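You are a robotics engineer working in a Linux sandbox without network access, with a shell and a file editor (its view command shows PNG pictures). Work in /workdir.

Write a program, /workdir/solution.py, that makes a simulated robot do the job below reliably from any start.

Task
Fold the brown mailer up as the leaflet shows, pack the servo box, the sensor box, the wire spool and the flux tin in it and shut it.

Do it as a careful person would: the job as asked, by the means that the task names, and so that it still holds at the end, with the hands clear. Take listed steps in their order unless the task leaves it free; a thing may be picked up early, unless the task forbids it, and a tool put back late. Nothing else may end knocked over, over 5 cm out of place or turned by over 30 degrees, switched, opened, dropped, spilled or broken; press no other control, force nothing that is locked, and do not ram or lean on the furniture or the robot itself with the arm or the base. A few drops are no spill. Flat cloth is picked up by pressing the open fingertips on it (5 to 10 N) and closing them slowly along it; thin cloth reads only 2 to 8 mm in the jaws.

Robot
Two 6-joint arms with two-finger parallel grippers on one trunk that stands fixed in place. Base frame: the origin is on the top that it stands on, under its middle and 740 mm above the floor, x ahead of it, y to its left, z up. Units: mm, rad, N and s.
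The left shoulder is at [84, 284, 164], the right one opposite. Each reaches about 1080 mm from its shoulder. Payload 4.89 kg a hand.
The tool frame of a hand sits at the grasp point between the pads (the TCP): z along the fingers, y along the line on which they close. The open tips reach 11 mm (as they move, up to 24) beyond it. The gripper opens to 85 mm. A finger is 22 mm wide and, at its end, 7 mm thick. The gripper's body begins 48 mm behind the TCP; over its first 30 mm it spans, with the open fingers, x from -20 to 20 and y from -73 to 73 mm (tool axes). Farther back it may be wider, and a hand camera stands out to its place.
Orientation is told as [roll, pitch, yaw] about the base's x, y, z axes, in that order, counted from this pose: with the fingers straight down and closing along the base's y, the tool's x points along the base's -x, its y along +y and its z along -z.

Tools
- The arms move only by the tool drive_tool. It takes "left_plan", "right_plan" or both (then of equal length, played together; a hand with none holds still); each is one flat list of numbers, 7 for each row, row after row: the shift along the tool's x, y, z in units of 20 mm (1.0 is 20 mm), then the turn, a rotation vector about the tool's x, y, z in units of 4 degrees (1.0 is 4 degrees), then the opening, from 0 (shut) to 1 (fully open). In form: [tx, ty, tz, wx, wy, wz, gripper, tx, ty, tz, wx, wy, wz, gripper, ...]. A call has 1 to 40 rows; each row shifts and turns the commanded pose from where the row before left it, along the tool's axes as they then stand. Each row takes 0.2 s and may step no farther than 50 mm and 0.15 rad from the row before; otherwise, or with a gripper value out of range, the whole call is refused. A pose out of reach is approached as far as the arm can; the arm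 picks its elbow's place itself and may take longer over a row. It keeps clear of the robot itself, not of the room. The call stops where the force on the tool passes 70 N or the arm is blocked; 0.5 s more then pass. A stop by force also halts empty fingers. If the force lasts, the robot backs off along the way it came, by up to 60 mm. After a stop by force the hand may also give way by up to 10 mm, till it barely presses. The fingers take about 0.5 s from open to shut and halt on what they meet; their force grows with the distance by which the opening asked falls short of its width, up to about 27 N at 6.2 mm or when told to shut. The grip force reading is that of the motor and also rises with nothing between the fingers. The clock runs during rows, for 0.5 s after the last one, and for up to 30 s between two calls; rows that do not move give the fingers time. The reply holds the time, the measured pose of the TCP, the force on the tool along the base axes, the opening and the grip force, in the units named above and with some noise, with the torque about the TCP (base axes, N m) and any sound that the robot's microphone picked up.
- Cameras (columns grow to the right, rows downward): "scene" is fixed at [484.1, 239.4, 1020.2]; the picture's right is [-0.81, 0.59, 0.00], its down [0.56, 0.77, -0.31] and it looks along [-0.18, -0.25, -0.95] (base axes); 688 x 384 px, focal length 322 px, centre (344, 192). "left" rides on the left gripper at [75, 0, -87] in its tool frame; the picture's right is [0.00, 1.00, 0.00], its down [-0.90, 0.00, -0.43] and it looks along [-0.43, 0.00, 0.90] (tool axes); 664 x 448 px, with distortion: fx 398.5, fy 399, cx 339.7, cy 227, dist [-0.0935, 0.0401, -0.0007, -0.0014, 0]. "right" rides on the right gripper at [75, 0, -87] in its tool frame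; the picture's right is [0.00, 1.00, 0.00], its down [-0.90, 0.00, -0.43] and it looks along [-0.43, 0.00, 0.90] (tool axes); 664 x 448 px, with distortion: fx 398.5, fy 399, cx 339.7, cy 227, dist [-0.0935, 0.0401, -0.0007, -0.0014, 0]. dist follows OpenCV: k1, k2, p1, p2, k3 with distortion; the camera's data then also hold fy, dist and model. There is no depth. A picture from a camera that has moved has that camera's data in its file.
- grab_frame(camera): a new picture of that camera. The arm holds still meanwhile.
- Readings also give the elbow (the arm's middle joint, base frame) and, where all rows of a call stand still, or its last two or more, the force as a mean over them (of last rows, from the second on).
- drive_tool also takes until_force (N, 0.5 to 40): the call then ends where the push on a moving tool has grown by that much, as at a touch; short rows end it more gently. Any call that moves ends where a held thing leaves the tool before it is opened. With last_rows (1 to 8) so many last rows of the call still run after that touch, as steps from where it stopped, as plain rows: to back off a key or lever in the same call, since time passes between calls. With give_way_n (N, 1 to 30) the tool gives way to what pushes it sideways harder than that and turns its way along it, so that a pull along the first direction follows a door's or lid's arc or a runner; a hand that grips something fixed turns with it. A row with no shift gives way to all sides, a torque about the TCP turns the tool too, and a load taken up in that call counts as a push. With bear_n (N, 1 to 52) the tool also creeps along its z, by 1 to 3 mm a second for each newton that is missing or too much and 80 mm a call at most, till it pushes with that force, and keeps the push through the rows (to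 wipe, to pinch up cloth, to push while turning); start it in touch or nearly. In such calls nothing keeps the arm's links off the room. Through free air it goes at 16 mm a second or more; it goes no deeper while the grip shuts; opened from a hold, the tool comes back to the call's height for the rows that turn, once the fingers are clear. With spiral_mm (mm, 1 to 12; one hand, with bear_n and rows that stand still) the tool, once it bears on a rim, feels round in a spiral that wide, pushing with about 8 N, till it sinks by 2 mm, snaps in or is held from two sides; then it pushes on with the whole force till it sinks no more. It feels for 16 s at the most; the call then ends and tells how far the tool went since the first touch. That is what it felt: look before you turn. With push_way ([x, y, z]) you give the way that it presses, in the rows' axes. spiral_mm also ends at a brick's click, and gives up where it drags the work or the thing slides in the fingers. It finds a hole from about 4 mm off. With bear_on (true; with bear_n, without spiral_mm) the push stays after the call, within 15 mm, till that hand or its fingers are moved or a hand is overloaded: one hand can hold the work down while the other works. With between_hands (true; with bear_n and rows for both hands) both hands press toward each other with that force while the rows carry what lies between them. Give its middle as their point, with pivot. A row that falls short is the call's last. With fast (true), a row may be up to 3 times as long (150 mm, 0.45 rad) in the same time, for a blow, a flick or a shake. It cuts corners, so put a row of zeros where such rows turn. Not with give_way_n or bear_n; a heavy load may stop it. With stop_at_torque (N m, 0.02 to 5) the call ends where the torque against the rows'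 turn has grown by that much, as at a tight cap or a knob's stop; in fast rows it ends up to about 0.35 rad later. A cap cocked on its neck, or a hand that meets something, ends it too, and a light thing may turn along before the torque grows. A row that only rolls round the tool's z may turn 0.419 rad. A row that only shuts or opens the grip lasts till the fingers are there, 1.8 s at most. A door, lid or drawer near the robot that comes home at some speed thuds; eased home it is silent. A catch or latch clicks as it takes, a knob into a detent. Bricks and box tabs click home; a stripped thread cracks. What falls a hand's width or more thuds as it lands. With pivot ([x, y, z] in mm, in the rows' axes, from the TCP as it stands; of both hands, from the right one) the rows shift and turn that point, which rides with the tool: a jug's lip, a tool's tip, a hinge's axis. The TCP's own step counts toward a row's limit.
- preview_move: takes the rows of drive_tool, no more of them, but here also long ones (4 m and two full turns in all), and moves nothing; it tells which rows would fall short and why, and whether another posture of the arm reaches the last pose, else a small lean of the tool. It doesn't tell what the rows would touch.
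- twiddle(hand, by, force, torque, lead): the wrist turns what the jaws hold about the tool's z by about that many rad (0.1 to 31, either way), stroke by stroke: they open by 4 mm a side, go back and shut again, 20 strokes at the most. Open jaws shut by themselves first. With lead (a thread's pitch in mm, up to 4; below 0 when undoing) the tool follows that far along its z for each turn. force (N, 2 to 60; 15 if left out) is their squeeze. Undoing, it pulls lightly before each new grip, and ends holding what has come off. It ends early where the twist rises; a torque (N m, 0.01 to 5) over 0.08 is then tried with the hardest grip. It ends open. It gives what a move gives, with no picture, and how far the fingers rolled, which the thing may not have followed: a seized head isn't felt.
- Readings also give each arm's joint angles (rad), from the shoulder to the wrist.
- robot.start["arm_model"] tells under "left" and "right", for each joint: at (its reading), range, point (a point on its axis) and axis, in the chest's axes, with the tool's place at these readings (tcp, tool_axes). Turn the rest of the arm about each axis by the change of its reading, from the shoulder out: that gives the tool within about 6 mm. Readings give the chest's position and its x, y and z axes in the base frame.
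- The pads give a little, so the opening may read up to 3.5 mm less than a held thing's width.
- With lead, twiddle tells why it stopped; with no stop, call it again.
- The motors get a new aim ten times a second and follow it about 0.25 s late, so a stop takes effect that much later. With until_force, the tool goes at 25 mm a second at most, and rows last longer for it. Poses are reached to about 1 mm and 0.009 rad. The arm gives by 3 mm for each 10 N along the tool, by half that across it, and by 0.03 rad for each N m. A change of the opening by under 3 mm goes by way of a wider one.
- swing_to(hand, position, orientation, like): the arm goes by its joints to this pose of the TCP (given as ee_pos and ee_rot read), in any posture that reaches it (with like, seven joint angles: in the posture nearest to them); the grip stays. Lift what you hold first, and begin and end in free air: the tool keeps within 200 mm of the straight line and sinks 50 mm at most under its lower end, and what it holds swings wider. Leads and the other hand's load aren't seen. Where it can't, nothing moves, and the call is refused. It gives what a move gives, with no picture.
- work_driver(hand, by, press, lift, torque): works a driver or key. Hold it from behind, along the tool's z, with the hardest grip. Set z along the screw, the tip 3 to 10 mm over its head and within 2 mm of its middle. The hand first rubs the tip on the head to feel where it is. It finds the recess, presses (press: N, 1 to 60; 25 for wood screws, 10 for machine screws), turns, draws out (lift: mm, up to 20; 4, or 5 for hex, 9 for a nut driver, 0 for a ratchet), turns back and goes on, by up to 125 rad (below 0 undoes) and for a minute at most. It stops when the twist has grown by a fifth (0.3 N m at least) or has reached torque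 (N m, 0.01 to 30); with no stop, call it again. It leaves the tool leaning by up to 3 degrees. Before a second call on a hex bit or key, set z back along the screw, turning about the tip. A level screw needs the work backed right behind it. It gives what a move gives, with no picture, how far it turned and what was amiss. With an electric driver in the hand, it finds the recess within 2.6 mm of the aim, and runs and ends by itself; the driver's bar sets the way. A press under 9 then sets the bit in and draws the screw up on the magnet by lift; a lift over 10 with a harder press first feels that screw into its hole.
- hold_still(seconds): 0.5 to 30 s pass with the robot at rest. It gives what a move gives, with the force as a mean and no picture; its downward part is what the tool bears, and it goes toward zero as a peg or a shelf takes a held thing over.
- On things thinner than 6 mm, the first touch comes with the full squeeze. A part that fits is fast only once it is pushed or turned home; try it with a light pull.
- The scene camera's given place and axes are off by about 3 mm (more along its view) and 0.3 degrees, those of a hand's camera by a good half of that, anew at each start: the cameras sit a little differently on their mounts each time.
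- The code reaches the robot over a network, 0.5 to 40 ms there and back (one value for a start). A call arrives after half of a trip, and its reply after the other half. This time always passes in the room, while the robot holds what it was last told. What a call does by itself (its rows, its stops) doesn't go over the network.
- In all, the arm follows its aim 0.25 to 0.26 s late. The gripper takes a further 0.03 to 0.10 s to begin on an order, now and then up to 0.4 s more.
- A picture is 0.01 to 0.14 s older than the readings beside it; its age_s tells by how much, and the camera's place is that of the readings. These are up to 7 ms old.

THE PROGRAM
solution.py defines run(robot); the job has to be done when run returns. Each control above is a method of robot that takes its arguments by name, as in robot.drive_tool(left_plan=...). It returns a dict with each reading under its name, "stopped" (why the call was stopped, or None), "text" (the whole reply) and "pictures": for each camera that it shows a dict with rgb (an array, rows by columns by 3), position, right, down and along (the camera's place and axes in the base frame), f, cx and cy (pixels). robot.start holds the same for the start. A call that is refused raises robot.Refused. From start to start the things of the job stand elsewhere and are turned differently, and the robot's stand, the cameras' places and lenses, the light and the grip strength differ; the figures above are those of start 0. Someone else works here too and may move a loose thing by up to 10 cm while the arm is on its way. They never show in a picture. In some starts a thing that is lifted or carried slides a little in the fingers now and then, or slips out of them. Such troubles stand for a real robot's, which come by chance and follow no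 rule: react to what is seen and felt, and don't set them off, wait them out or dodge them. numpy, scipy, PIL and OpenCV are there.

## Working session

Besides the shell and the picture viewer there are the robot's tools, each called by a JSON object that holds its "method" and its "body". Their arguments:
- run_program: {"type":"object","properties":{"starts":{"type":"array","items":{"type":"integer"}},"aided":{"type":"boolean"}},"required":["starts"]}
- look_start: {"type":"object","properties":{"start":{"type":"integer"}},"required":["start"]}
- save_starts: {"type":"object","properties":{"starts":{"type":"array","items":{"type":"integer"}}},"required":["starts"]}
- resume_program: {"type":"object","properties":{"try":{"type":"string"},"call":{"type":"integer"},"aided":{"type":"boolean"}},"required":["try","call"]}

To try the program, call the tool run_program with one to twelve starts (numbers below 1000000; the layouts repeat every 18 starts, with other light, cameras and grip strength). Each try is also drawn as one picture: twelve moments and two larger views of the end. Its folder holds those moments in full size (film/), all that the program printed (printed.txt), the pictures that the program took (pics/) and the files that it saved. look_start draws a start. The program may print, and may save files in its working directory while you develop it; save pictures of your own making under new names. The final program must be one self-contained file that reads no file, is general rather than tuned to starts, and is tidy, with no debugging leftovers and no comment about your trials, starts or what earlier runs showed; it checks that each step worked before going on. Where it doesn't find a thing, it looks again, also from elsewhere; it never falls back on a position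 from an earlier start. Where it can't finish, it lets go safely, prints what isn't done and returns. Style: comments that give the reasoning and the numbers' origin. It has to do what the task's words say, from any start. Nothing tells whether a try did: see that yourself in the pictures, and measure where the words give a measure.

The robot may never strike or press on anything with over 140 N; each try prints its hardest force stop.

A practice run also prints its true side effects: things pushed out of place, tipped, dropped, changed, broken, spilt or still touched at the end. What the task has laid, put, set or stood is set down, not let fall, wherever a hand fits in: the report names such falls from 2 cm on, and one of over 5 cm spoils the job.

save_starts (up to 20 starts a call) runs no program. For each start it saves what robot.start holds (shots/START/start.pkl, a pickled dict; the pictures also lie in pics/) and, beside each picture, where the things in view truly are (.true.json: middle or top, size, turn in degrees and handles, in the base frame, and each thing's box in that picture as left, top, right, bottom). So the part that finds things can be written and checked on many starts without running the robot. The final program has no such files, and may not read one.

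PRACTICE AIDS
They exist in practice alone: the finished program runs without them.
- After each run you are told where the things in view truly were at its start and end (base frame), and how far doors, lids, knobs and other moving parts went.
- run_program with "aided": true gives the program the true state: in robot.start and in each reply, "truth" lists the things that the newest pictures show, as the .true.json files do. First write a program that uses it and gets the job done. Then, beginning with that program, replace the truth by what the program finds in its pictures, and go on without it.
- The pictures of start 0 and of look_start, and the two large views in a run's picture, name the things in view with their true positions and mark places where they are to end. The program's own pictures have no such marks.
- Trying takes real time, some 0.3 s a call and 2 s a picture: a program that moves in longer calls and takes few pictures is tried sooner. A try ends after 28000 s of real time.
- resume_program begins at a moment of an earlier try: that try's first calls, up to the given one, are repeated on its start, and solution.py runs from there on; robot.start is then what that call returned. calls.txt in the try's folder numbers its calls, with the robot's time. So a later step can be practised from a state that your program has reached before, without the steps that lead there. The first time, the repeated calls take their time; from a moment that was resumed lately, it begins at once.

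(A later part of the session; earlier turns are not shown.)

```bash
cd /workdir && wc -l src/*.py dev/h.py && cat build.sh && cat src/20_arm.py
```

```text
    68 src/10_math.py
   143 src/20_arm.py
   155 src/30_mailer.py
   185 src/40_plan.py
   115 src/50_robot.py
    95 src/52_view.py
   131 src/54_room.py
   316 src/56_fit.py
   102 src/58_things.py
   622 src/60_moves.py
    80 src/65_places.py
    89 src/70_bench.py
   241 src/72_look.py
   404 src/74_work.py
   263 src/80_job.py
   118 dev/h.py
  3127 total
#!/bin/sh
# build.sh            -> final single file
# build.sh STOP_T OVERRIDE [extra.py] -> with the logging harness
cd /workdir
if [ -n "$1" ]; then (cat src/*.py; echo "STOP_T,OVERRIDE,RUN=$1,$2,None"; cat dev/h.py; [ -n "$3" ] && cat dev/$3) > solution.py
else cat src/*.py > solution.py; fi; python3 -m py_compile solution.py

# ---------------------------------------------------------------------------- the arms
# Link lengths and joint ranges are those of robot.start["arm_model"]. The left arm is
# the right one's mirror image, so the formulas are written for the right one.
ARM_BASE = np.array([60.0, -420.0, 164.0])
UPPER_ARM, FOREARM, SIDE_STEP, WRIST_STEP, WRIST_TO_TCP = 425.0, 392.0, 134.0, 100.0, 242.0
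JOINT_RANGE = np.array([[-2.967, 2.967], [-1.658, 1.954], [0.035, 2.862],
                        [-1.151, 4.764], [-2.967, 2.967], [-3.054, 3.054]])
MIRROR = {"right": np.ones(3), "left": np.array([1.0, -1.0, 1.0])}
FULL_OPENING, FOOT_RADIUS = 85.0, 75.0


def _arm_plane(q1):
    zero = np.zeros_like(q1)
    return (np.stack([np.cos(q1), np.sin(q1), zero], -1),
            np.stack([-np.sin(q1), np.cos(q1), zero], -1))


def _dot(a, b):
    return np.einsum("...i,...i", a, b)


def inverse_kinematics(hand, p, R):
    """Joint angles (elbow up) for arrays of TCP poses, and the slack that is left to the
    nearest joint stop or stretched posture (rad; below 0 if the pose is out of reach)."""
    m = MIRROR[hand]
    x, z = R[..., 0] * m, R[..., 2] * m
    w = p * m - WRIST_TO_TCP * z - ARM_BASE
    radius = np.hypot(w[..., 0], w[..., 1])
    q1 = np.arctan2(w[..., 1], w[..., 0]) - np.arcsin(SIDE_STEP / np.maximum(radius, 140))
    out, side = _arm_plane(q1)
    q5 = np.arccos(np.clip(_dot(z, side), -1, 1))
    pitch = np.arctan2(-_dot(z, out), -z[..., 2])
    step = out * np.cos(pitch)[..., None] - EZ * np.sin(pitch)[..., None]
    q6 = np.arctan2(_dot(x, np.cross(step, z)), -_dot(x, step))
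    a, b = _dot(w - WRIST_STEP * step, out), (w - WRIST_STEP * step)[..., 2]
    cos3 = (a * a + b * b - UPPER_ARM ** 2 - FOREARM ** 2) / (2 * UPPER_ARM * FOREARM)
    q3 = np.arccos(np.clip(cos3, -1, 1))
    q2 = np.arctan2(a, b) - np.arctan2(FOREARM * np.sin(q3), UPPER_ARM + FOREARM * np.cos(q3))
    q = np.stack([q1, q2, q3, q2 + q3 - pitch, q5, q6], -1)
    return q, np.minimum(joint_slack(q), (radius - 175) / 100)


def joint_slack(q):
    stops = np.minimum(q - JOINT_RANGE[:, 0], JOINT_RANGE[:, 1] - q).min(-1) - 0.06
    # With a straight elbow or wrist small tool steps need fast joints.
    singular = np.minimum(q[..., 2] - 0.4, 1.2 - np.abs(q[..., 4] - np.pi / 2))
    return np.minimum(stops, singular)


# The links are wrapped in balls: (link, place along it from 0 to 1, radius).
LINK_BALLS = ([("foot", t, 72) for t in (0.15, 0.55, 1)] + [("shoulder", t, 64) for t in (0.5, 1.1)]
              + [("upper", t, 52) for t in np.linspace(0.15, 0.85, 6)]
              + [("elbow", t, 60) for t in (-0.1, 0.45, 0.9)]
              + [("fore", t, 42) for t in np.linspace(0.15, 0.87, 7)]
              + [("wrist1", t, 45) for t in (-0.12, 0.45, 1)]
              + [("wrist2", t, 45) for t in (-0.25, 0.4, 1)]
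              + [("flange", t, 44) for t in (-0.15, 0.5)])
LINK_RADII = np.array([r for _, _, r in LINK_BALLS], float)
LINK_NAMES = np.array([name for name, _, _ in LINK_BALLS])
LINK_ENDS = {"foot": (0, 1), "shoulder": (1, 2), "upper": (2, 3), "elbow": (3, 4), "fore": (4, 5),
             "wrist1": (5, 6), "wrist2": (6, 7), "flange": (7, 8)}
LINK_WEIGHTS = np.array([(1 - t) * np.eye(9)[LINK_ENDS[name][0]] + t * np.eye(9)[LINK_ENDS[name][1]]
                         for name, t, _ in LINK_BALLS])
LOW_LINKS = np.isin(LINK_NAMES, ("foot", "shoulder", "upper"))
FIXED_LINKS = LINK_NAMES == "foot"
WRIST_LINKS = np.isin(LINK_NAMES, ("wrist1", "wrist2", "flange"))


def forward_kinematics(hand, q):
    """TCP position, tool axes and the centres of the link balls for arrays of joint angles."""
    q1, q2, q3, q4, q5, q6 = (q[..., i, None] for i in range(6))
    out, side = _arm_plane(q[..., 0])
    pitch = q2 + q3 - q4
    step = out * np.cos(pitch) - EZ * np.sin(pitch)
    z = side * np.cos(q5) - (out * np.sin(pitch) + EZ * np.cos(pitch)) * np.sin(q5)
    x = np.cross(step, z) * np.sin(q6) - step * np.cos(q6)
    base = ARM_BASE + 0 * out
    shoulder = base + 138 * side
    upper_end = shoulder + UPPER_ARM * (out * np.sin(q2) + EZ * np.cos(q2))
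    elbow = upper_end - 131 * side
    wrist1 = elbow + FOREARM * (out * np.sin(q2 + q3) + EZ * np.cos(q2 + q3))
    wrist2 = wrist1 + 127 * side
    wrist3 = wrist2 + WRIST_STEP * step
    balls = LINK_WEIGHTS @ np.stack([base * [1, 1, 0], base, shoulder, upper_end, elbow, wrist1, wrist2, wrist3,
                                     wrist3 + 100 * z], -2)
    m = MIRROR[hand]
    x, z, p = x * m, z * m, (wrist3 + WRIST_TO_TCP * z) * m
    return p, np.stack([x, np.cross(z, x), z], -1), balls * m


def tip_reach(opening):
    """How far the fingertips stand beyond the TCP: they swing on links 57 mm long, from
    11 mm when open to 24 mm when shut."""
    return 10.9 + (np.sqrt(57.15 ** 2 - (opening / 2 - 4.9) ** 2) - 43.04) * 0.942


PAD_BALLS = 12  # the first balls of the gripper are its pads, which are meant to touch things


@functools.lru_cache(64)
def gripper_balls(opening):
    """Centres (tool axes) and radii of balls that wrap the gripper and its camera."""
    y, e = opening / 2, tip_reach(opening)
    swing = 0.8 * (1 - opening / FULL_OPENING)
    knuckle = np.array([0, 30.6 + 31.5 * np.cos(swing), -84 + 28 * np.sin(swing), 14])
    heel = np.array([0, y + 24, e - 58, 13])
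    finger = [(x, y + dy, e - back, r) for dy, back, r in ((3, 4.5, 4.5), (7, 15, 7), (7, 30, 8))
              for x in (r - 11, 11 - r)]
    finger += [(0, y + 15, e - 47, 13.5), heel, (heel + knuckle) / 2, knuckle]
    finger += [(x, (y + 21) / 2, (e - 122) / 2, 12) for x in (-8, 8)] + [(0, 22, -84, 20)]
    balls = [(x, s * across, z, r) for x, across, z, r in finger for s in (-1, 1)]
    balls += [(0, 0, -68, 18), (0, 0, -120, 41), (0, 0, -160, 42), (-40, 0, -92, 21), (-40, 0, -112, 21),
              (80, 0, -92, 23), (52, 0, -112, 15)]
    balls = np.array(balls, float)
    return balls[:, :3], balls[:, 3]


@functools.lru_cache(64)
def rough_gripper_balls(opening):
    """A few bigger balls, for first siftings."""
    y = opening / 2
    balls = np.array([(0, s * across, z, r) for s in (-1, 1) for across, z, r in ((y + 5, -8, 13), (y / 2 + 32, -58, 20))]
                     + [(0, 0, -115, 43), (0, 0, -160, 42), (-38, 0, -102, 23), (80, 0, -92, 23)], float)
    return balls[:, :3], balls[:, 3]


def place_gripper(p, R, opening, rough=False):
    centres, radii = (rough_gripper_balls if rough else gripper_balls)(opening)
    return p[..., None, :] + centres @ np.swapaxes(R, -1, -2), radii


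def ball_gap(a, ra, b, rb):
    """Least gap between two sets of balls (their leading dimensions broadcast)."""
    # One product gives all the squared distances: (a, a.a, 1) times (-2b, 1, b.b).
    left, right = np.ones(a.shape[:-1] + (5,), np.float32), np.ones(b.shape[:-2] + (5, b.shape[-2]), np.float32)
    left[..., :3], left[..., 3] = a, _dot(a, a)
    right[..., :3, :], right[..., 4, :] = -2 * np.swapaxes(b, -1, -2), _dot(b, b)
    gaps = (left.reshape(-1, 5) @ right).reshape(a.shape[:-1] + rb.shape) if b.ndim == 2 else left @ right
    gaps = np.sqrt(np.abs(gaps, out=gaps), out=gaps).reshape(gaps.shape[:-2] + (len(ra) * len(rb),))
    gaps -= (ra[:, None] + rb).astype(np.float32).ravel()
    return gaps.min(-1).astype(float)
```

```bash
cd /workdir && cat src/80_job.py
```

```text
# ---------------------------------------------------------------------------- the job
STARTED = 11.0  # a flap that stands this steep lets the fingertips in under its rim
MOST_TRIES = 5
SPRUNG_LIDS = [{"lid": lid, "tuck": 70.0} for lid in (42.0, 53.0, 62.0)]  # about SET_SHARE of a right angle


class Step:
    """A piece of folding: its task, the Worker's method that carries it out, and what Lookout.look is to expect after it."""

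    def __init__(self, name, make_task, action, outcomes, limits):
        self.name, self.make_task, self.action, self.outcomes, self.limits = name, make_task, action, outcomes, limits

    def task(self):
        return self.make_task()


def side_name(s):
    return "right" if s > 0 else "left"


class Job(Worker):
    """Each stage of the leaflet lists the steps that the pictures show to be still open; they are done till none is left."""

    def __init__(self, robot):
        super().__init__(robot)
        self.tries, self.rng = collections.Counter(), np.random.default_rng(2)
        self.clicked, self.lid_down = {s: False for s in SIDES}, False

    def short(self, name, angle, good, enough):
        """Whether a step is due. After two tries, less will do."""
        return angle < (good if self.tries[name] < 2 else enough)

    def pushes(self, dwell, tilt=0):
        return functools.partial(self.push, dwell=dwell, tilt=tilt)

    def wall_steps(self, F):
        """Flat card cannot be gripped, so each wall is first started by its outermost rim."""
        def ears(wall, value):
            return {(wall + " ear", s): value for s in SIDES}

        if F["front"] < STARTED:
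            yield Step("start the front wall", lambda: Task(picks(F, ["front"], [(x, -WALL_Y - WALL_HEIGHT) for x in (-55, -32, 32, 55)],
                                                                  50, 15), ON_FLOOR), self.pick, [{"front": 22}], {"front": (0, 60)})
        elif self.short("fold the front wall", F["front"], 83, 76):
            yield Step("fold the front wall", lambda: Task(front_pushes(F), ON_FLOOR), self.pushes(10),
                       [{"front": 87, **ears("front", -10)}, {}], {"front": (0, 105), **ears("front", (-35, 10))})
        if F["back"] < 28 and F["back"] + F["lid"] + F["tuck"] < STARTED:
            yield Step("start the tuck flap", lambda: Task(picks(F, ["tuck"], [(x, TUCK_END) for x in (-30, 0, 30)], 55, 15), ON_LID),
                       self.pick, [{"tuck": 23}], {"tuck": (0, 60)})
        elif F["back"] < 28:
            yield Step("raise the back wall", lambda: Task(back_raises(F), ON_FLOOR + ON_SIDE_FLAPS), self.pushes(2),
                       [{"back": 47}, {}], {"back": (0, 75), "lid": (-10, 25), "tuck": (0, 50)})
        elif self.short("fold the back wall", F["back"], 70, 62):
            yield Step("fold the back wall", lambda: Task(back_overbends(F), lid_stops(F), ("lid", "tuck")), self.pushes(10),
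                       [{"back": 80, "lid": -29, **ears("back", -7)}, {}],
                       {"back": (30, 100), "lid": (-50, 20), "tuck": (0, 50), **ears("back", (-35, 10))})

    def ear_steps(self, F):
        for s, wall in itertools.product(SIDES, ("back", "front")):
            ear, name = (wall + " ear", s), f"fold the {side_name(s)} {wall} ear"
            if self.short(name, F[ear], 79, 70):
                yield Step(name, lambda ear=ear: Task(ear_pushes(F, ear), ON_FRONT), self.pushes(10), [{ear: 87}, {}],
                           {ear: (-25, 115), wall: (F[wall] - 14, F[wall] + 6)})

    def side_steps(self, F):
        """One side is finished before the other is begun, for its double wall is what keeps the box square."""
        for s in sorted(SIDES, key=lambda s: -F["outer", s]):
            outer, top, inner = double_wall(s)[:3]
            name, caught = f"roll the {side_name(s)} side in", latched(F, -s)
            if latched(F, s) and (self.clicked[s] or self.tries[name] >= 3):
                continue
            if F[outer] < 25 and F[top] < 25:
                yield Step(f"raise the {side_name(s)} side", lambda s=s: Task(side_raises(F, s), ON_DOUBLE_WALL[-s] if caught else ON_FRONT, tilt=s),
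                           self.pushes(3, s), [{outer: 47}, {}], {outer: (0, 90)})
            else:
                moves = (side_rolls if F[top] + F[inner] < 50 else side_rerolls)({**F, "back": 90}, s)
                holds = (ON_DOUBLE_WALL[-s],) if caught else (ear_clamps(F, -s), [("back ear", -s)])
                yield Step(name, lambda moves=moves, holds=holds: Task(moves, *holds), functools.partial(self.latch, s=s),
                           [{**{panel: 90 for panel in double_wall(s)}, "back": 89}, {outer: 50, top: 42, inner: 67}, {}],
                           {outer: (20, 62), top: (32, 70), inner: (46, 90), "back": (65, 95)})
            if F[outer] > 25:
                return

    def latch(self, hand, move, s):
        self.clicked[s] = self.roll(hand, move)
        self.let_go()

    def wing_steps(self, F):
        for s in SIDES:
            wing, name = ("wing", s), f"fold the {side_name(s)} wing"
            if F["lid"] < 30 and self.short(name, F[wing], 87, 82):
                yield Step(name, lambda s=s: Task(wing_pushes(F, s), tuck_clamps(F), ["tuck"]), self.pushes(10),
                           [{wing: 93}, {}], {wing: (-10, 130)})

    def lid_steps(self, F):
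        holds = wall_top_holds(1) + wall_top_holds(-1), double_wall(1) + double_wall(-1)
        sights = [{}], {"lid": (-40, 70), "tuck": (20, 130)}
        if F["lid"] < 30 and self.short("bend the tuck flap", F["tuck"], 45, 35):
            yield Step("bend the tuck flap", lambda: Task(tuck_bends(F), *holds), functools.partial(self.bend, dwell=8),
                       [{"tuck": 58}, {}], {"tuck": (10, 110), "lid": (F["lid"] - 14, F["lid"] + 25)})
        elif not shut(F):
            yield Step("tuck the lid in", lambda: Task(lid_sweeps(F), *holds), self.shut_lid, *sights)
        elif not self.lid_down:
            yield Step("see that the lid stays down", lambda: Task(lid_presses(F)), self.check_lid, *sights)

    def shut_lid(self, hand, move):
        self.lid_down = False
        self.tuck_in(hand, move)
        self.see_lid()

    def check_lid(self, hand, move):
        self.lid_down = self.try_lid(hand, move)
        self.see_lid()

    def see_lid(self):
        """The hands keep clear of a lid that has sprung up till they have seen that it has not."""
        self.mailer = self.mailer.folded(SPRUNG_LIDS[1])
        self.let_go()
        if not self.might_be(SPRUNG_LIDS).any():
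            self.mailer = self.mailer.folded({"lid": 90.0, "tuck": 90.0})

    def next_step(self, steps, slides, mishaps):
        """The first step that the hands can do in comfort; failing that, the mailer is slid, and None is returned.
        The more often that was done already, the less comfort is asked for."""
        merits = []
        if mishaps == 3 and not slides and self.make_room(steps[0].task, elsewhere=True):
            return None
        for step in steps:
            step.task.shake(self.rng, 2 * max(mishaps, self.tries[step.name] - 1))
            merits.append((step.task.staff(self.room, self.mailer, self.holding) or [-np.inf])[0] - step.task.ideal)
            if merits[-1] > -(7 if self.mailer.folds["front"] > 70 else 12) - 4 * slides:
                return step
        if slides < 8 and any(self.make_room(step.task) for step in steps):
            return None
        if not np.nanmax(merits + [-np.inf]) > -np.inf:
            raise NoWay(f"the hands find no way to {steps[0].name}")
        return steps[np.nanargmax(merits)]

    def recover(self, trouble):
        print(f"({trouble})")
        self.room.caution = max(self.room.caution + trouble.caution, -12.0)
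        self.retreat()

    def fold(self, stage):
        slides = mishaps = 0
        while steps := list(stage(self.mailer.folds)):
            if self.tries[steps[0].name] >= MOST_TRIES:
                raise Trouble(f"{MOST_TRIES} tries to {steps[0].name} failed")
            begun = None
            try:
                step = self.next_step([step for step in steps if self.tries[step.name] < MOST_TRIES], slides, mishaps)
                slides = 0 if step else slides + 1
                if step:
                    hand, move = self.prepare(step.task)
                    print(step.name)
                    begun, self.doubted = step, False
                    self.tries[step.name] += 1
                    step.action(hand, move)
                    self.look(step.outcomes, step.limits)
                    mishaps = self.room.caution = 0
            except Trouble as trouble:
                mishaps += 1
                if mishaps > MOST_TRIES:
                    raise
                self.recover(trouble)
                self.look(*((begun.outcomes[::-1], begun.limits) if begun else ()), place=8.0)

    def in_place(self, thing, tolerance):
        if thing.place is None:
            return False
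        off = self.mailer.from_base(np.r_[thing.place[:2], 0])[:2] - thing.spot
        askew = 0 if thing.round else wrap(thing.place[2] - self.mailer.yaw, 180)
        return length(off) + abs(askew) / 3 < tolerance

    def fetch(self, thing, mishaps):
        """Bring one thing into the box, or to its spot if it is in there already."""
        task = Task(stowings(self.mailer.folds, thing), fetch_from=thing.slab().origin)

        def ways():
            """(merit, hand, move) for each hand that can both take the thing and stow it."""
            pairs = [(task.staff(self.room, self.mailer, None, [hand]), self.best_grasp(thing, thing.grips(), [hand])) for hand in HANDS]
            return [(staffing[0] + grasp.merit, *staffing[1:3]) for staffing, grasp in pairs if staffing and grasp]

        def draw_near(elsewhere):
            hands = [hand for hand in HANDS if self.best_grasp(thing, thing.grips(), [hand])] or HANDS
            if elsewhere or (task.staff(self.room, self.mailer, None, hands) or [-np.inf])[0] < task.ideal - 7:
                self.make_room(task, hands, elsewhere)
            self.let_go()

        self.let_go()
        if thing.foot != CARD:
            draw_near(mishaps % 3 == 2)
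            if (self.best_grasp(thing, thing.grips()) or [-np.inf])[0] < -4:
                self.bring_out(thing)
                draw_near(False)
        if not ways():
            raise NoWay(f"no hand can take the {thing.name} into the box")
        _, hand, move = max(ways(), key=lambda way: way[0] + self.rng.uniform(0, 5 * mishaps))
        self.clear_away(OTHER[hand], self.swept(hand, move))
        self.pick_up(thing, thing.grips(), hand)
        self.stow(hand, move, thing)
        self.doubted = False

    def put_back(self, thing):
        """A thing that is still in a hand goes back to where it was taken from."""
        with contextlib.suppress(Surprise):
            if self.arms.carrying:
                self.check_load(thing)
                self.set_down(thing)

    def pack(self, thing):
        print(f"pack the {thing.name}")
        for attempt in range(2 * MOST_TRIES):
            try:
                if thing.place is None:
                    self.search(thing)
                self.fetch(thing, attempt)
            except Trouble as trouble:
                self.recover(trouble)
                self.put_back(thing)
                self.look(place=6.0)
                self.search(thing)
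            thing.packed = self.in_place(thing, 7 + 2 * attempt)
            if thing.packed:
                self.room.caution = 0.0
                return
        raise Trouble(f"the {thing.name} does not get to its place")

    def stand_clear(self):
        self.let_go()
        for hand in HANDS:
            with contextlib.suppress(Trouble):
                self.park(hand, (self.mailer.origin[None] + BOX_HEIGHT / 2 * EZ, np.array([110.0])))

    def work(self):
        self.survey()
        for stage in (self.wall_steps, self.ear_steps, self.side_steps):
            self.fold(stage)
        for thing in self.things:
            self.pack(thing)
        self.fold(self.wing_steps)
        self.fold(self.lid_steps)
        if self.might_be([{("wing", s): 5.0} for s in SIDES]).any():
            raise Trouble("a wing of the lid may be sticking out")
        self.stand_clear()


def run(robot):
    job = Job(robot)
    try:
        job.work()
        print("The mailer is folded, packed and shut.")
    except (Trouble, robot.Refused) as trouble:
        print(f"Not finished: {trouble}.")
        print("Not packed:", ", ".join(thing.name for thing in job.things if not thing.packed) or "nothing")
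        print("The mailer is not known to be shut.")
        with contextlib.suppress(Trouble, robot.Refused):
            if job.mailer:
                job.unload()
                job.retreat()
```

```bash
cd /workdir && cat src/10_math.py src/40_plan.py src/50_robot.py
```

```text
import collections
import contextlib
import copy
import functools
import itertools
import re

import cv2
import numpy as np
from scipy import ndimage
from scipy.sparse import csr_matrix
from scipy.sparse.csgraph import dijkstra
from scipy.spatial.transform import Rotation

# Units: mm, N, s; angles of hinges and tool leans in degrees, all others in rad.
EX, EY, EZ = np.eye(3)
HANDS = ("left", "right")
OTHER = {"left": "right", "right": "left"}
TOOL_DOWN = np.diag([-1.0, 1.0, -1.0])  # the tool's axes at roll = pitch = yaw = 0


class Trouble(Exception):
    """A step cannot be done, or did not work."""
    caution = 0.0  # by how much the gaps to the robot's own parts are to grow for the next try


class Cramped(Trouble):
    """The robot will not bring an arm so close to its own parts."""
    caution = 5.0


class NoWay(Trouble):
    """No way was found that keeps all the due gaps."""
    caution = -4.0


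class Surprise(Trouble):
    """Something is not where it was when a step was planned."""


def unit(v):
    v = np.asarray(v, float)
    return v / np.linalg.norm(v, axis=-1, keepdims=True)


def length(v):
    return np.sqrt(np.einsum("...i,...i", v, v))


def turn(axis, degrees):
    return Rotation.from_rotvec(np.asarray(axis, float) * np.radians(degrees)).as_matrix()


def heading(degrees):
    return np.array([np.cos(np.radians(degrees)), np.sin(np.radians(degrees)), 0.0])


def wrap(degrees, period=360.0):
    return (degrees + period / 2) % period - period / 2


def tool_axes(camera_side, lean=0.0, lean_side=0.0):
    """Axes of a tool that points down with its camera toward one heading, and whose
    wrist is then leant by so many degrees toward another."""
    x = heading(camera_side)
    upright = np.column_stack([x, np.cross(-EZ, x), -EZ])
    return turn(np.cross(EZ, heading(lean_side)), lean) @ upright


# ---------------------------------------------------------------------------- keeping clear
# Gaps to be kept (mm). The robot stops an arm short of its own parts, so these need more
# room than the contact alone would.
ROOM_GAP, CARD_GAP, SELF_GAP, HANDS_GAP = 15.0, 3.0, 28.0, 14.0

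CEILING = 930.0  # the arms stay below the scene camera where it hangs over the table

# The camera mast between the arms: a foot and a bracket (balls), and a pole that leans backward.
MAST_FOOT = np.array([(0, 0, 20, 54), (0, 0, 60, 40), (-60, 0, 95, 32), (-20, 0, 95, 32), (25, 0, 95, 32)], float)
POLE_START, POLE_WAY, POLE_RADIUS = np.array([-12.0, 0, 110]), unit([-0.245, 0, 1]), 22.0
# The part of an arm that cannot make way for the other one.
SHOULDER = np.array([(*ARM_BASE[:2], 40, FOOT_RADIUS), (*ARM_BASE, 95)])
# The robot counts the pole as deeper toward the back than it looks, and these links as thicker.
POLE_DEPTH, LINK_MARGINS = 7.0, 12.0 * (LINK_NAMES == "wrist1")


def mast_gap(centres, radii):
    offset = centres - POLE_START
    offset = offset - np.maximum(offset @ POLE_WAY, 0)[..., None] * POLE_WAY
    pole = length(offset - offset[..., :1].clip(-POLE_DEPTH, 0) * EX) - POLE_RADIUS - radii
    return np.minimum(pole.min(-1), ball_gap(centres, radii, MAST_FOOT[:, :3], MAST_FOOT[:, 3]))


def shoulder_block(points):
    """From 0 to 1: how far some points stand in the circle that a shoulder sweeps (216 mm wide of its axis,
    100 mm above the table). An arm cannot turn past them."""
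    high = points[points[:, 2] > 85]
    nearest = np.hypot(high[:, 0] - ARM_BASE[0], np.abs(high[:, 1]) + ARM_BASE[1]).min(initial=np.inf)
    return np.clip((240 - nearest) / 15, 0, 1)


class Room:
    """The table top, the walls, and the things that stand on the table, all as slabs."""

    def __init__(self, table, walls, things):
        self.table, self.walls, self.things = table, walls, things
        self.caution = 0.0  # added to the gaps to the robot's own parts, which the robot itself watches too
        self.turn_limit = {hand: self._turn_limit(hand) for hand in HANDS}

    def _turn_limit(self, hand):
        """The angle at which an arm that turns inward would meet something with its shoulder. It cannot get beyond."""
        q, shoulder = np.outer(np.arange(0, 3.1, 0.03), np.eye(6)[0]), LINK_NAMES == "shoulder"
        gaps = slab_gap(self.things, forward_kinematics(hand, q)[2][:, shoulder], LINK_RADII[shoulder])
        return q[gaps < ROOM_GAP / 2, 0].min(initial=np.inf)

    def on_table(self, points):
        """How far points lie inside the table's edges."""
        return (self.table.offsets - ((points - self.table.origin) @ self.table.axes[:, :2]) @ self.table.normals.T).min(-1)

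    def card_slack(self, points):
        """By how much arrays of the mailer's rim points keep more than the due gap to what stands about.
        Flat card passes under the feet of the mast and the arms."""
        radii = np.full(points.shape[-2], ROOM_GAP * 0.8)
        slack = slab_gap(self.walls + self.things, points, radii)
        raised = points.reshape(-1, len(radii), 3)[0, :, 2] > 2 * CARD
        if not raised.any():
            return slack
        points, radii = points[..., raised, :], radii[raised]
        feet = np.hypot(points[..., 0] - ARM_BASE[0], np.abs(points[..., 1]) + ARM_BASE[1]) - FOOT_RADIUS - radii
        return np.minimum.reduce([slack, feet.min(-1), mast_gap(points, radii)])

    def arm_slack(self, hand, q, opening, rough=False):
        """By how much arrays of postures keep more than the due gaps to the room and to the
        arm's own links (mm); also their balls, those of the gripper first."""
        p, R, links = forward_kinematics(hand, q)
        grip, grip_radii = place_gripper(p, R, opening, rough)
        balls, radii = np.concatenate([grip, links], -2), np.r_[grip_radii, LINK_RADII]
        none = np.zeros(len(grip_radii), bool)
        moving, low, far = ~np.r_[none, FIXED_LINKS], np.r_[none, LOW_LINKS], np.r_[~none, WRIST_LINKS]
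        moving_balls, moving_radii, self_gap = balls[..., moving, :], radii[moving], SELF_GAP + self.caution
        slack = np.minimum.reduce([
            slab_gap(self.walls, moving_balls, moving_radii) - ROOM_GAP,
            slab_gap(self.things, moving_balls, moving_radii) - ROOM_GAP / 2,
            (moving_balls[..., 2] - moving_radii)[..., 4 if rough else PAD_BALLS:].min(-1) - CARD_GAP,
            mast_gap(moving_balls, moving_radii + np.r_[none, LINK_MARGINS][moving]) - ROOM_GAP - self.caution,
            ball_gap(moving_balls, moving_radii, SHOULDER[:, :3] * MIRROR[OTHER[hand]], SHOULDER[:, 3]) - self_gap,
            ball_gap(balls[..., far, :], radii[far], balls[..., low, :], radii[low]) - self_gap,
            CEILING - (moving_balls[..., 2] + moving_radii).max(-1),
            np.where(q[..., 0] > self.turn_limit[hand], 200 * (self.turn_limit[hand] - q[..., 0]), np.inf),
            100 * joint_slack(q)])
        return slack, balls, radii

    def pose_slack(self, hand, p, R, opening, rough=False):
        q, reach = inverse_kinematics(hand, p, R)
        slack, balls, radii = self.arm_slack(hand, q, opening, rough)
        return np.minimum(slack, 100 * reach), q, balls, radii


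# Roughly how far (mm) the outermost part moves when each joint turns by 1 rad.
JOINT_SWEEP = np.array([700.0, 750, 550, 300, 260, 110])


def joint_line(a, b, spacing):
    steps = int(np.ceil(length((b - a) * JOINT_SWEEP) / spacing)) + 1
    return a + np.linspace(0, 1, steps + 1)[:, None] * (b - a)


class Route:
    """The search for postures from start to goal, joined by straight lines in joint space, along which slack_of stays positive."""

    def __init__(self, hand, start, goal, slack_of):
        self.hand, self.ends, self.slack_of = hand, np.array([start, goal]), slack_of
        self.end_slack, self.rng = np.minimum(slack_of(self.ends) - 1, 0), np.random.default_rng(0)

    def free(self, q):
        """An end that is in a tight spot may be left or entered as long as it gets no tighter."""
        near = length((q[..., None, :] - self.ends) * JOINT_SWEEP) < 150
        return self.slack_of(q) >= (near * self.end_slack).min(-1)

    def clear(self, a, b):
        line = joint_line(a, b, 14)
        return self.free(line[::6]).all() and self.free(line).all()

    def near_postures(self, count, spread):
        """Random postures above and beside the straight way."""
        rng, (start, goal) = self.rng, self.ends
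        p, R, _ = forward_kinematics(self.hand, start + rng.uniform(-0.3, 1.3, (count, 1)).clip(0, 1) * (goal - start))
        p = p + rng.normal(size=(count, 3)) * 60 * spread + EZ * rng.uniform(0, 200, (count, 1))
        R = Rotation.from_rotvec(rng.normal(size=(count, 3)) * 0.15 * spread).as_matrix() @ R
        q, reach = inverse_kinematics(self.hand, p, R)
        return q[reach > 0]

    def far_postures(self, count):
        """Random postures of any stretch, with the hand more or less downward."""
        low, high = self.ends.min(0) - [0.7, 0, 0, 0, 0, 1.5], self.ends.max(0) + [0.7, 0, 0, 0, 0, 1.5]
        low[1:5], high[1:5] = [-1.3, 0.5, -1.0, 0.7], [0.9, 2.7, 1.0, 2.45]
        q = self.rng.uniform(low, high, (count, 6))
        q[:, 3] += q[:, 1] + q[:, 2]
        return q[joint_slack(q) > 0]

    def by_stopovers(self):
        """A lazy road map: the shortest chain of stopovers is tried, and its blocked legs are struck out."""
        q = self.near_postures(120, 1.0)
        nodes, tried = np.vstack([self.ends, q[self.slack_of(q) > 5]]), set()
        cost = length((nodes[:, None] - nodes) * JOINT_SWEEP) + 60
        for _ in range(120):
            before = dijkstra(cost, indices=1, return_predecessors=True)[1]
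            if before[0] < 0:
                break
            chain = [0]
            while chain[-1] != 1:
                chain.append(before[chain[-1]])
            for i, j in zip(chain, chain[1:]):
                if (i, j) not in tried and not self.clear(nodes[i], nodes[j]):
                    cost[i, j] = cost[j, i] = 0
                    break
                tried.add((i, j))
            else:
                return list(nodes[chain])
        return None

    def by_trees(self):
        """A tree of paths grows from each end toward random postures, till the two can be joined."""
        def nearest(tree, q):
            distances = length((q[:, None] - np.array([path[-1] for path in tree])) * JOINT_SWEEP)
            return [tree[i] for i in distances.argmin(1)], distances.min(1)

        trees = [[end] for end in self.ends[:1]], [[end] for end in self.ends[1:]]
        for side in (0, 1) * 25:
            aims = np.vstack([self.near_postures(20, 2.0), self.far_postures(25)])
            paths, distances = nearest(trees[side], aims)
            tips = np.array([path[-1] for path in paths])
            lines = tips[:, None] + np.arange(1, 21)[:, None] * ((aims - tips) * 14 / distances[:, None])[:, None]
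            steps = np.cumprod(self.free(lines), axis=1).sum(1)
            grown = [path + [line[count - 2]] for path, line, count in zip(paths, lines, steps) if count > 3]
            trees[side].extend(grown)
            others, distances = nearest(trees[1 - side], np.array([path[-1] for path in grown]).reshape(-1, 6))
            for i in np.argsort(distances)[:8]:
                if self.clear(grown[i][-1], others[i][-1]):
                    return self.straightened((grown[i] + others[i][::-1])[::1 - 2 * side])
        return None

    def straightened(self, path):
        if len(path) < 3:
            return path
        last = next((k for k in range(len(path) - 1, 1, -1) if self.clear(path[0], path[k])), 1)
        return path[:1] + self.straightened(path[last:])


def find_path(hand, start, goal, slack_of, detours=True):
    route = Route(hand, start, goal, slack_of)
    if route.clear(start, goal):
        return [start, goal]
    return (route.by_stopovers() or route.by_trees()) if detours else None

# ---------------------------------------------------------------------------- driving
class Arms:
    """The robot's controls in terms of poses in the base frame.

    drive_tool's rows step on from the pose last commanded, not from the measured one, so
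    that pose is kept here; its distance from the measured one is what loads a contact."""

    def __init__(self, robot):
        self.robot, self.reply, self.clicks = robot, robot.start, 0
        self.carrying = None  # the hand that has one of the things to pack
        self.aim = {hand: self.pose(hand) for hand in HANDS}
        self.opening = {hand: min(self.width(hand), FULL_OPENING) for hand in HANDS}

    def pose(self, hand):
        R = Rotation.from_euler("xyz", self.reply[hand + "_ee_rot"]).as_matrix() @ TOOL_DOWN
        return np.array(self.reply[hand + "_ee_pos"], float), R

    def joints(self, hand):
        return np.delete(self.reply[hand + "_joint angles"], 2)  # the third of the seven is a dummy

    def width(self, hand):
        return self.reply[hand + "_gripper_width"]

    def force(self, hand):
        return np.array(self.reply.get(hand + "_mean force", self.reply[hand + "_force"]), float)

    def balls(self, hand):
        p, R, links = forward_kinematics(hand, self.joints(hand))
        grip, radii = place_gripper(p, R, min(self.width(hand), FULL_OPENING))
        return np.vstack([grip, links]), np.r_[radii, LINK_RADII]

    def drive(self, hand, poses, opening=None, step=45.0, rest=0, **options):
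        """Go through the poses in straight lines, in rows of at most step mm, then stand
        for so many rows. Returns whether a touch that was asked for ended the move."""
        if opening is not None:
            self.opening[hand] = float(np.clip(opening, 0, FULL_OPENING))
        aims = self._row_aims(self.aim[hand], poses, step)
        aims += [aims[-1] if aims else self.aim[hand]] * rest
        while aims:
            batch = aims[:40]
            self.reply = self.robot.drive_tool(**self._plan(hand, batch), **options)
            self.aim[hand], stopped = batch[-1], self.reply["stopped"]
            self.clicks += self.reply["text"].count("click")
            # A leaning tool gives by up to 0.5 mm for each newton.
            if not stopped and length(self.pose(hand)[0] - self.aim[hand][0]) < 15 + 0.5 * length(self.force(hand)):
                aims = aims[40:]
                continue
            other, other_aim = OTHER[hand], self.aim[OTHER[hand]]
            self.aim.update({h: self.pose(h) for h in (HANDS if stopped else [hand])})
            touched = stopped and "as much as was asked" in stopped
            harmless = stopped and "left the tool" in stopped and not self.carrying
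            # A stop makes both arms settle where they are, which takes the push off a holding hand.
            if (touched or harmless) and length(other_aim[0] - self.aim[other][0]) > 2:
                self.drive(other, [other_aim], step=3)
            if touched:
                return True
            if not harmless:
                raise Trouble(f"the {hand} arm was stopped: {stopped}") if stopped else Cramped(f"the {hand} arm fell short")
            # Card that springs off the fingers is taken for a dropped thing: go on from there.
            row = re.search(r"row (\d+)", stopped)
            aims = self._row_aims(self.aim[hand], aims[(int(row[1]) if row else len(batch)) - 1:], max(step, 8))
        return False

    def _plan(self, hand, aims):
        rows, grip = [], self.opening[hand] / FULL_OPENING
        for (p, R), (q, Q) in zip([self.aim[hand]] + aims, aims):
            rows += [*(R.T @ (q - p) / 20), *(Rotation.from_matrix(R.T @ Q).as_rotvec(degrees=True) / 4), grip]
        return {hand + "_plan": [float(x) for x in rows]}

    def vet(self, hand, poses):
        """Ask the robot beforehand, so that no move is broken off halfway."""
        if "fall short" in self.robot.preview_move(**self._plan(hand, poses))["text"]:
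            raise Cramped(f"the {hand} arm would fall short")

    @staticmethod
    def _row_aims(start, poses, step):
        aims = [start]
        for q, Q in poses:
            p, R = aims[-1]
            twist = Rotation.from_matrix(R.T @ Q).as_rotvec()
            # Rows may be 50 mm and 0.15 rad long; slow rows also turn slowly.
            count = int(np.ceil(max(length(q - p) / step, length(twist) / min(0.14, 0.03 + step / 100), 1e-6)))
            aims += [(p + t * (q - p), R @ Rotation.from_rotvec(t * twist).as_matrix()) for t in np.arange(1, count + 1) / count]
        return aims[1:]

    def guarded(self, hand, poses, newtons, **options):
        """Drive, but never push harder than this."""
        if self.drive(hand, poses, until_force=newtons, **options):
            raise Trouble(f"the {hand} hand met more than {newtons} N")

    def shift(self, hand, by, **options):
        p, R = self.aim[hand]
        return self.drive(hand, [(p + by, R)], **options)

    def follow(self, hand, path, opening=None, step=45.0, rest=0):
        """Drive along a path of postures."""
        poses = []
        for a, b in zip(path, path[1:]):
            p, R, _ = forward_kinematics(hand, joint_line(a, b, 5))
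            turned = Rotation.from_matrix(np.swapaxes(R[:-1], 1, 2) @ R[1:]).magnitude()
            rows = np.r_[0, np.cumsum(np.maximum(length(np.diff(p, axis=0)) / (0.88 * step), turned / 0.12))]
            marks = np.searchsorted(rows, np.linspace(0, rows[-1], int(rows[-1]) + 2)[1:] - 1e-9)
            poses += [(p[i], R[i]) for i in marks]
        self.drive(hand, poses, opening, step, rest)

    def wait(self, seconds):
        while seconds >= 0.5:
            self.reply = self.robot.hold_still(seconds=min(seconds, 30.0))
            self.clicks += self.reply["text"].count("click")
            seconds -= 30.0

    def picture(self, camera):
        return self.robot.grab_frame(camera=camera)["pictures"][camera]
```

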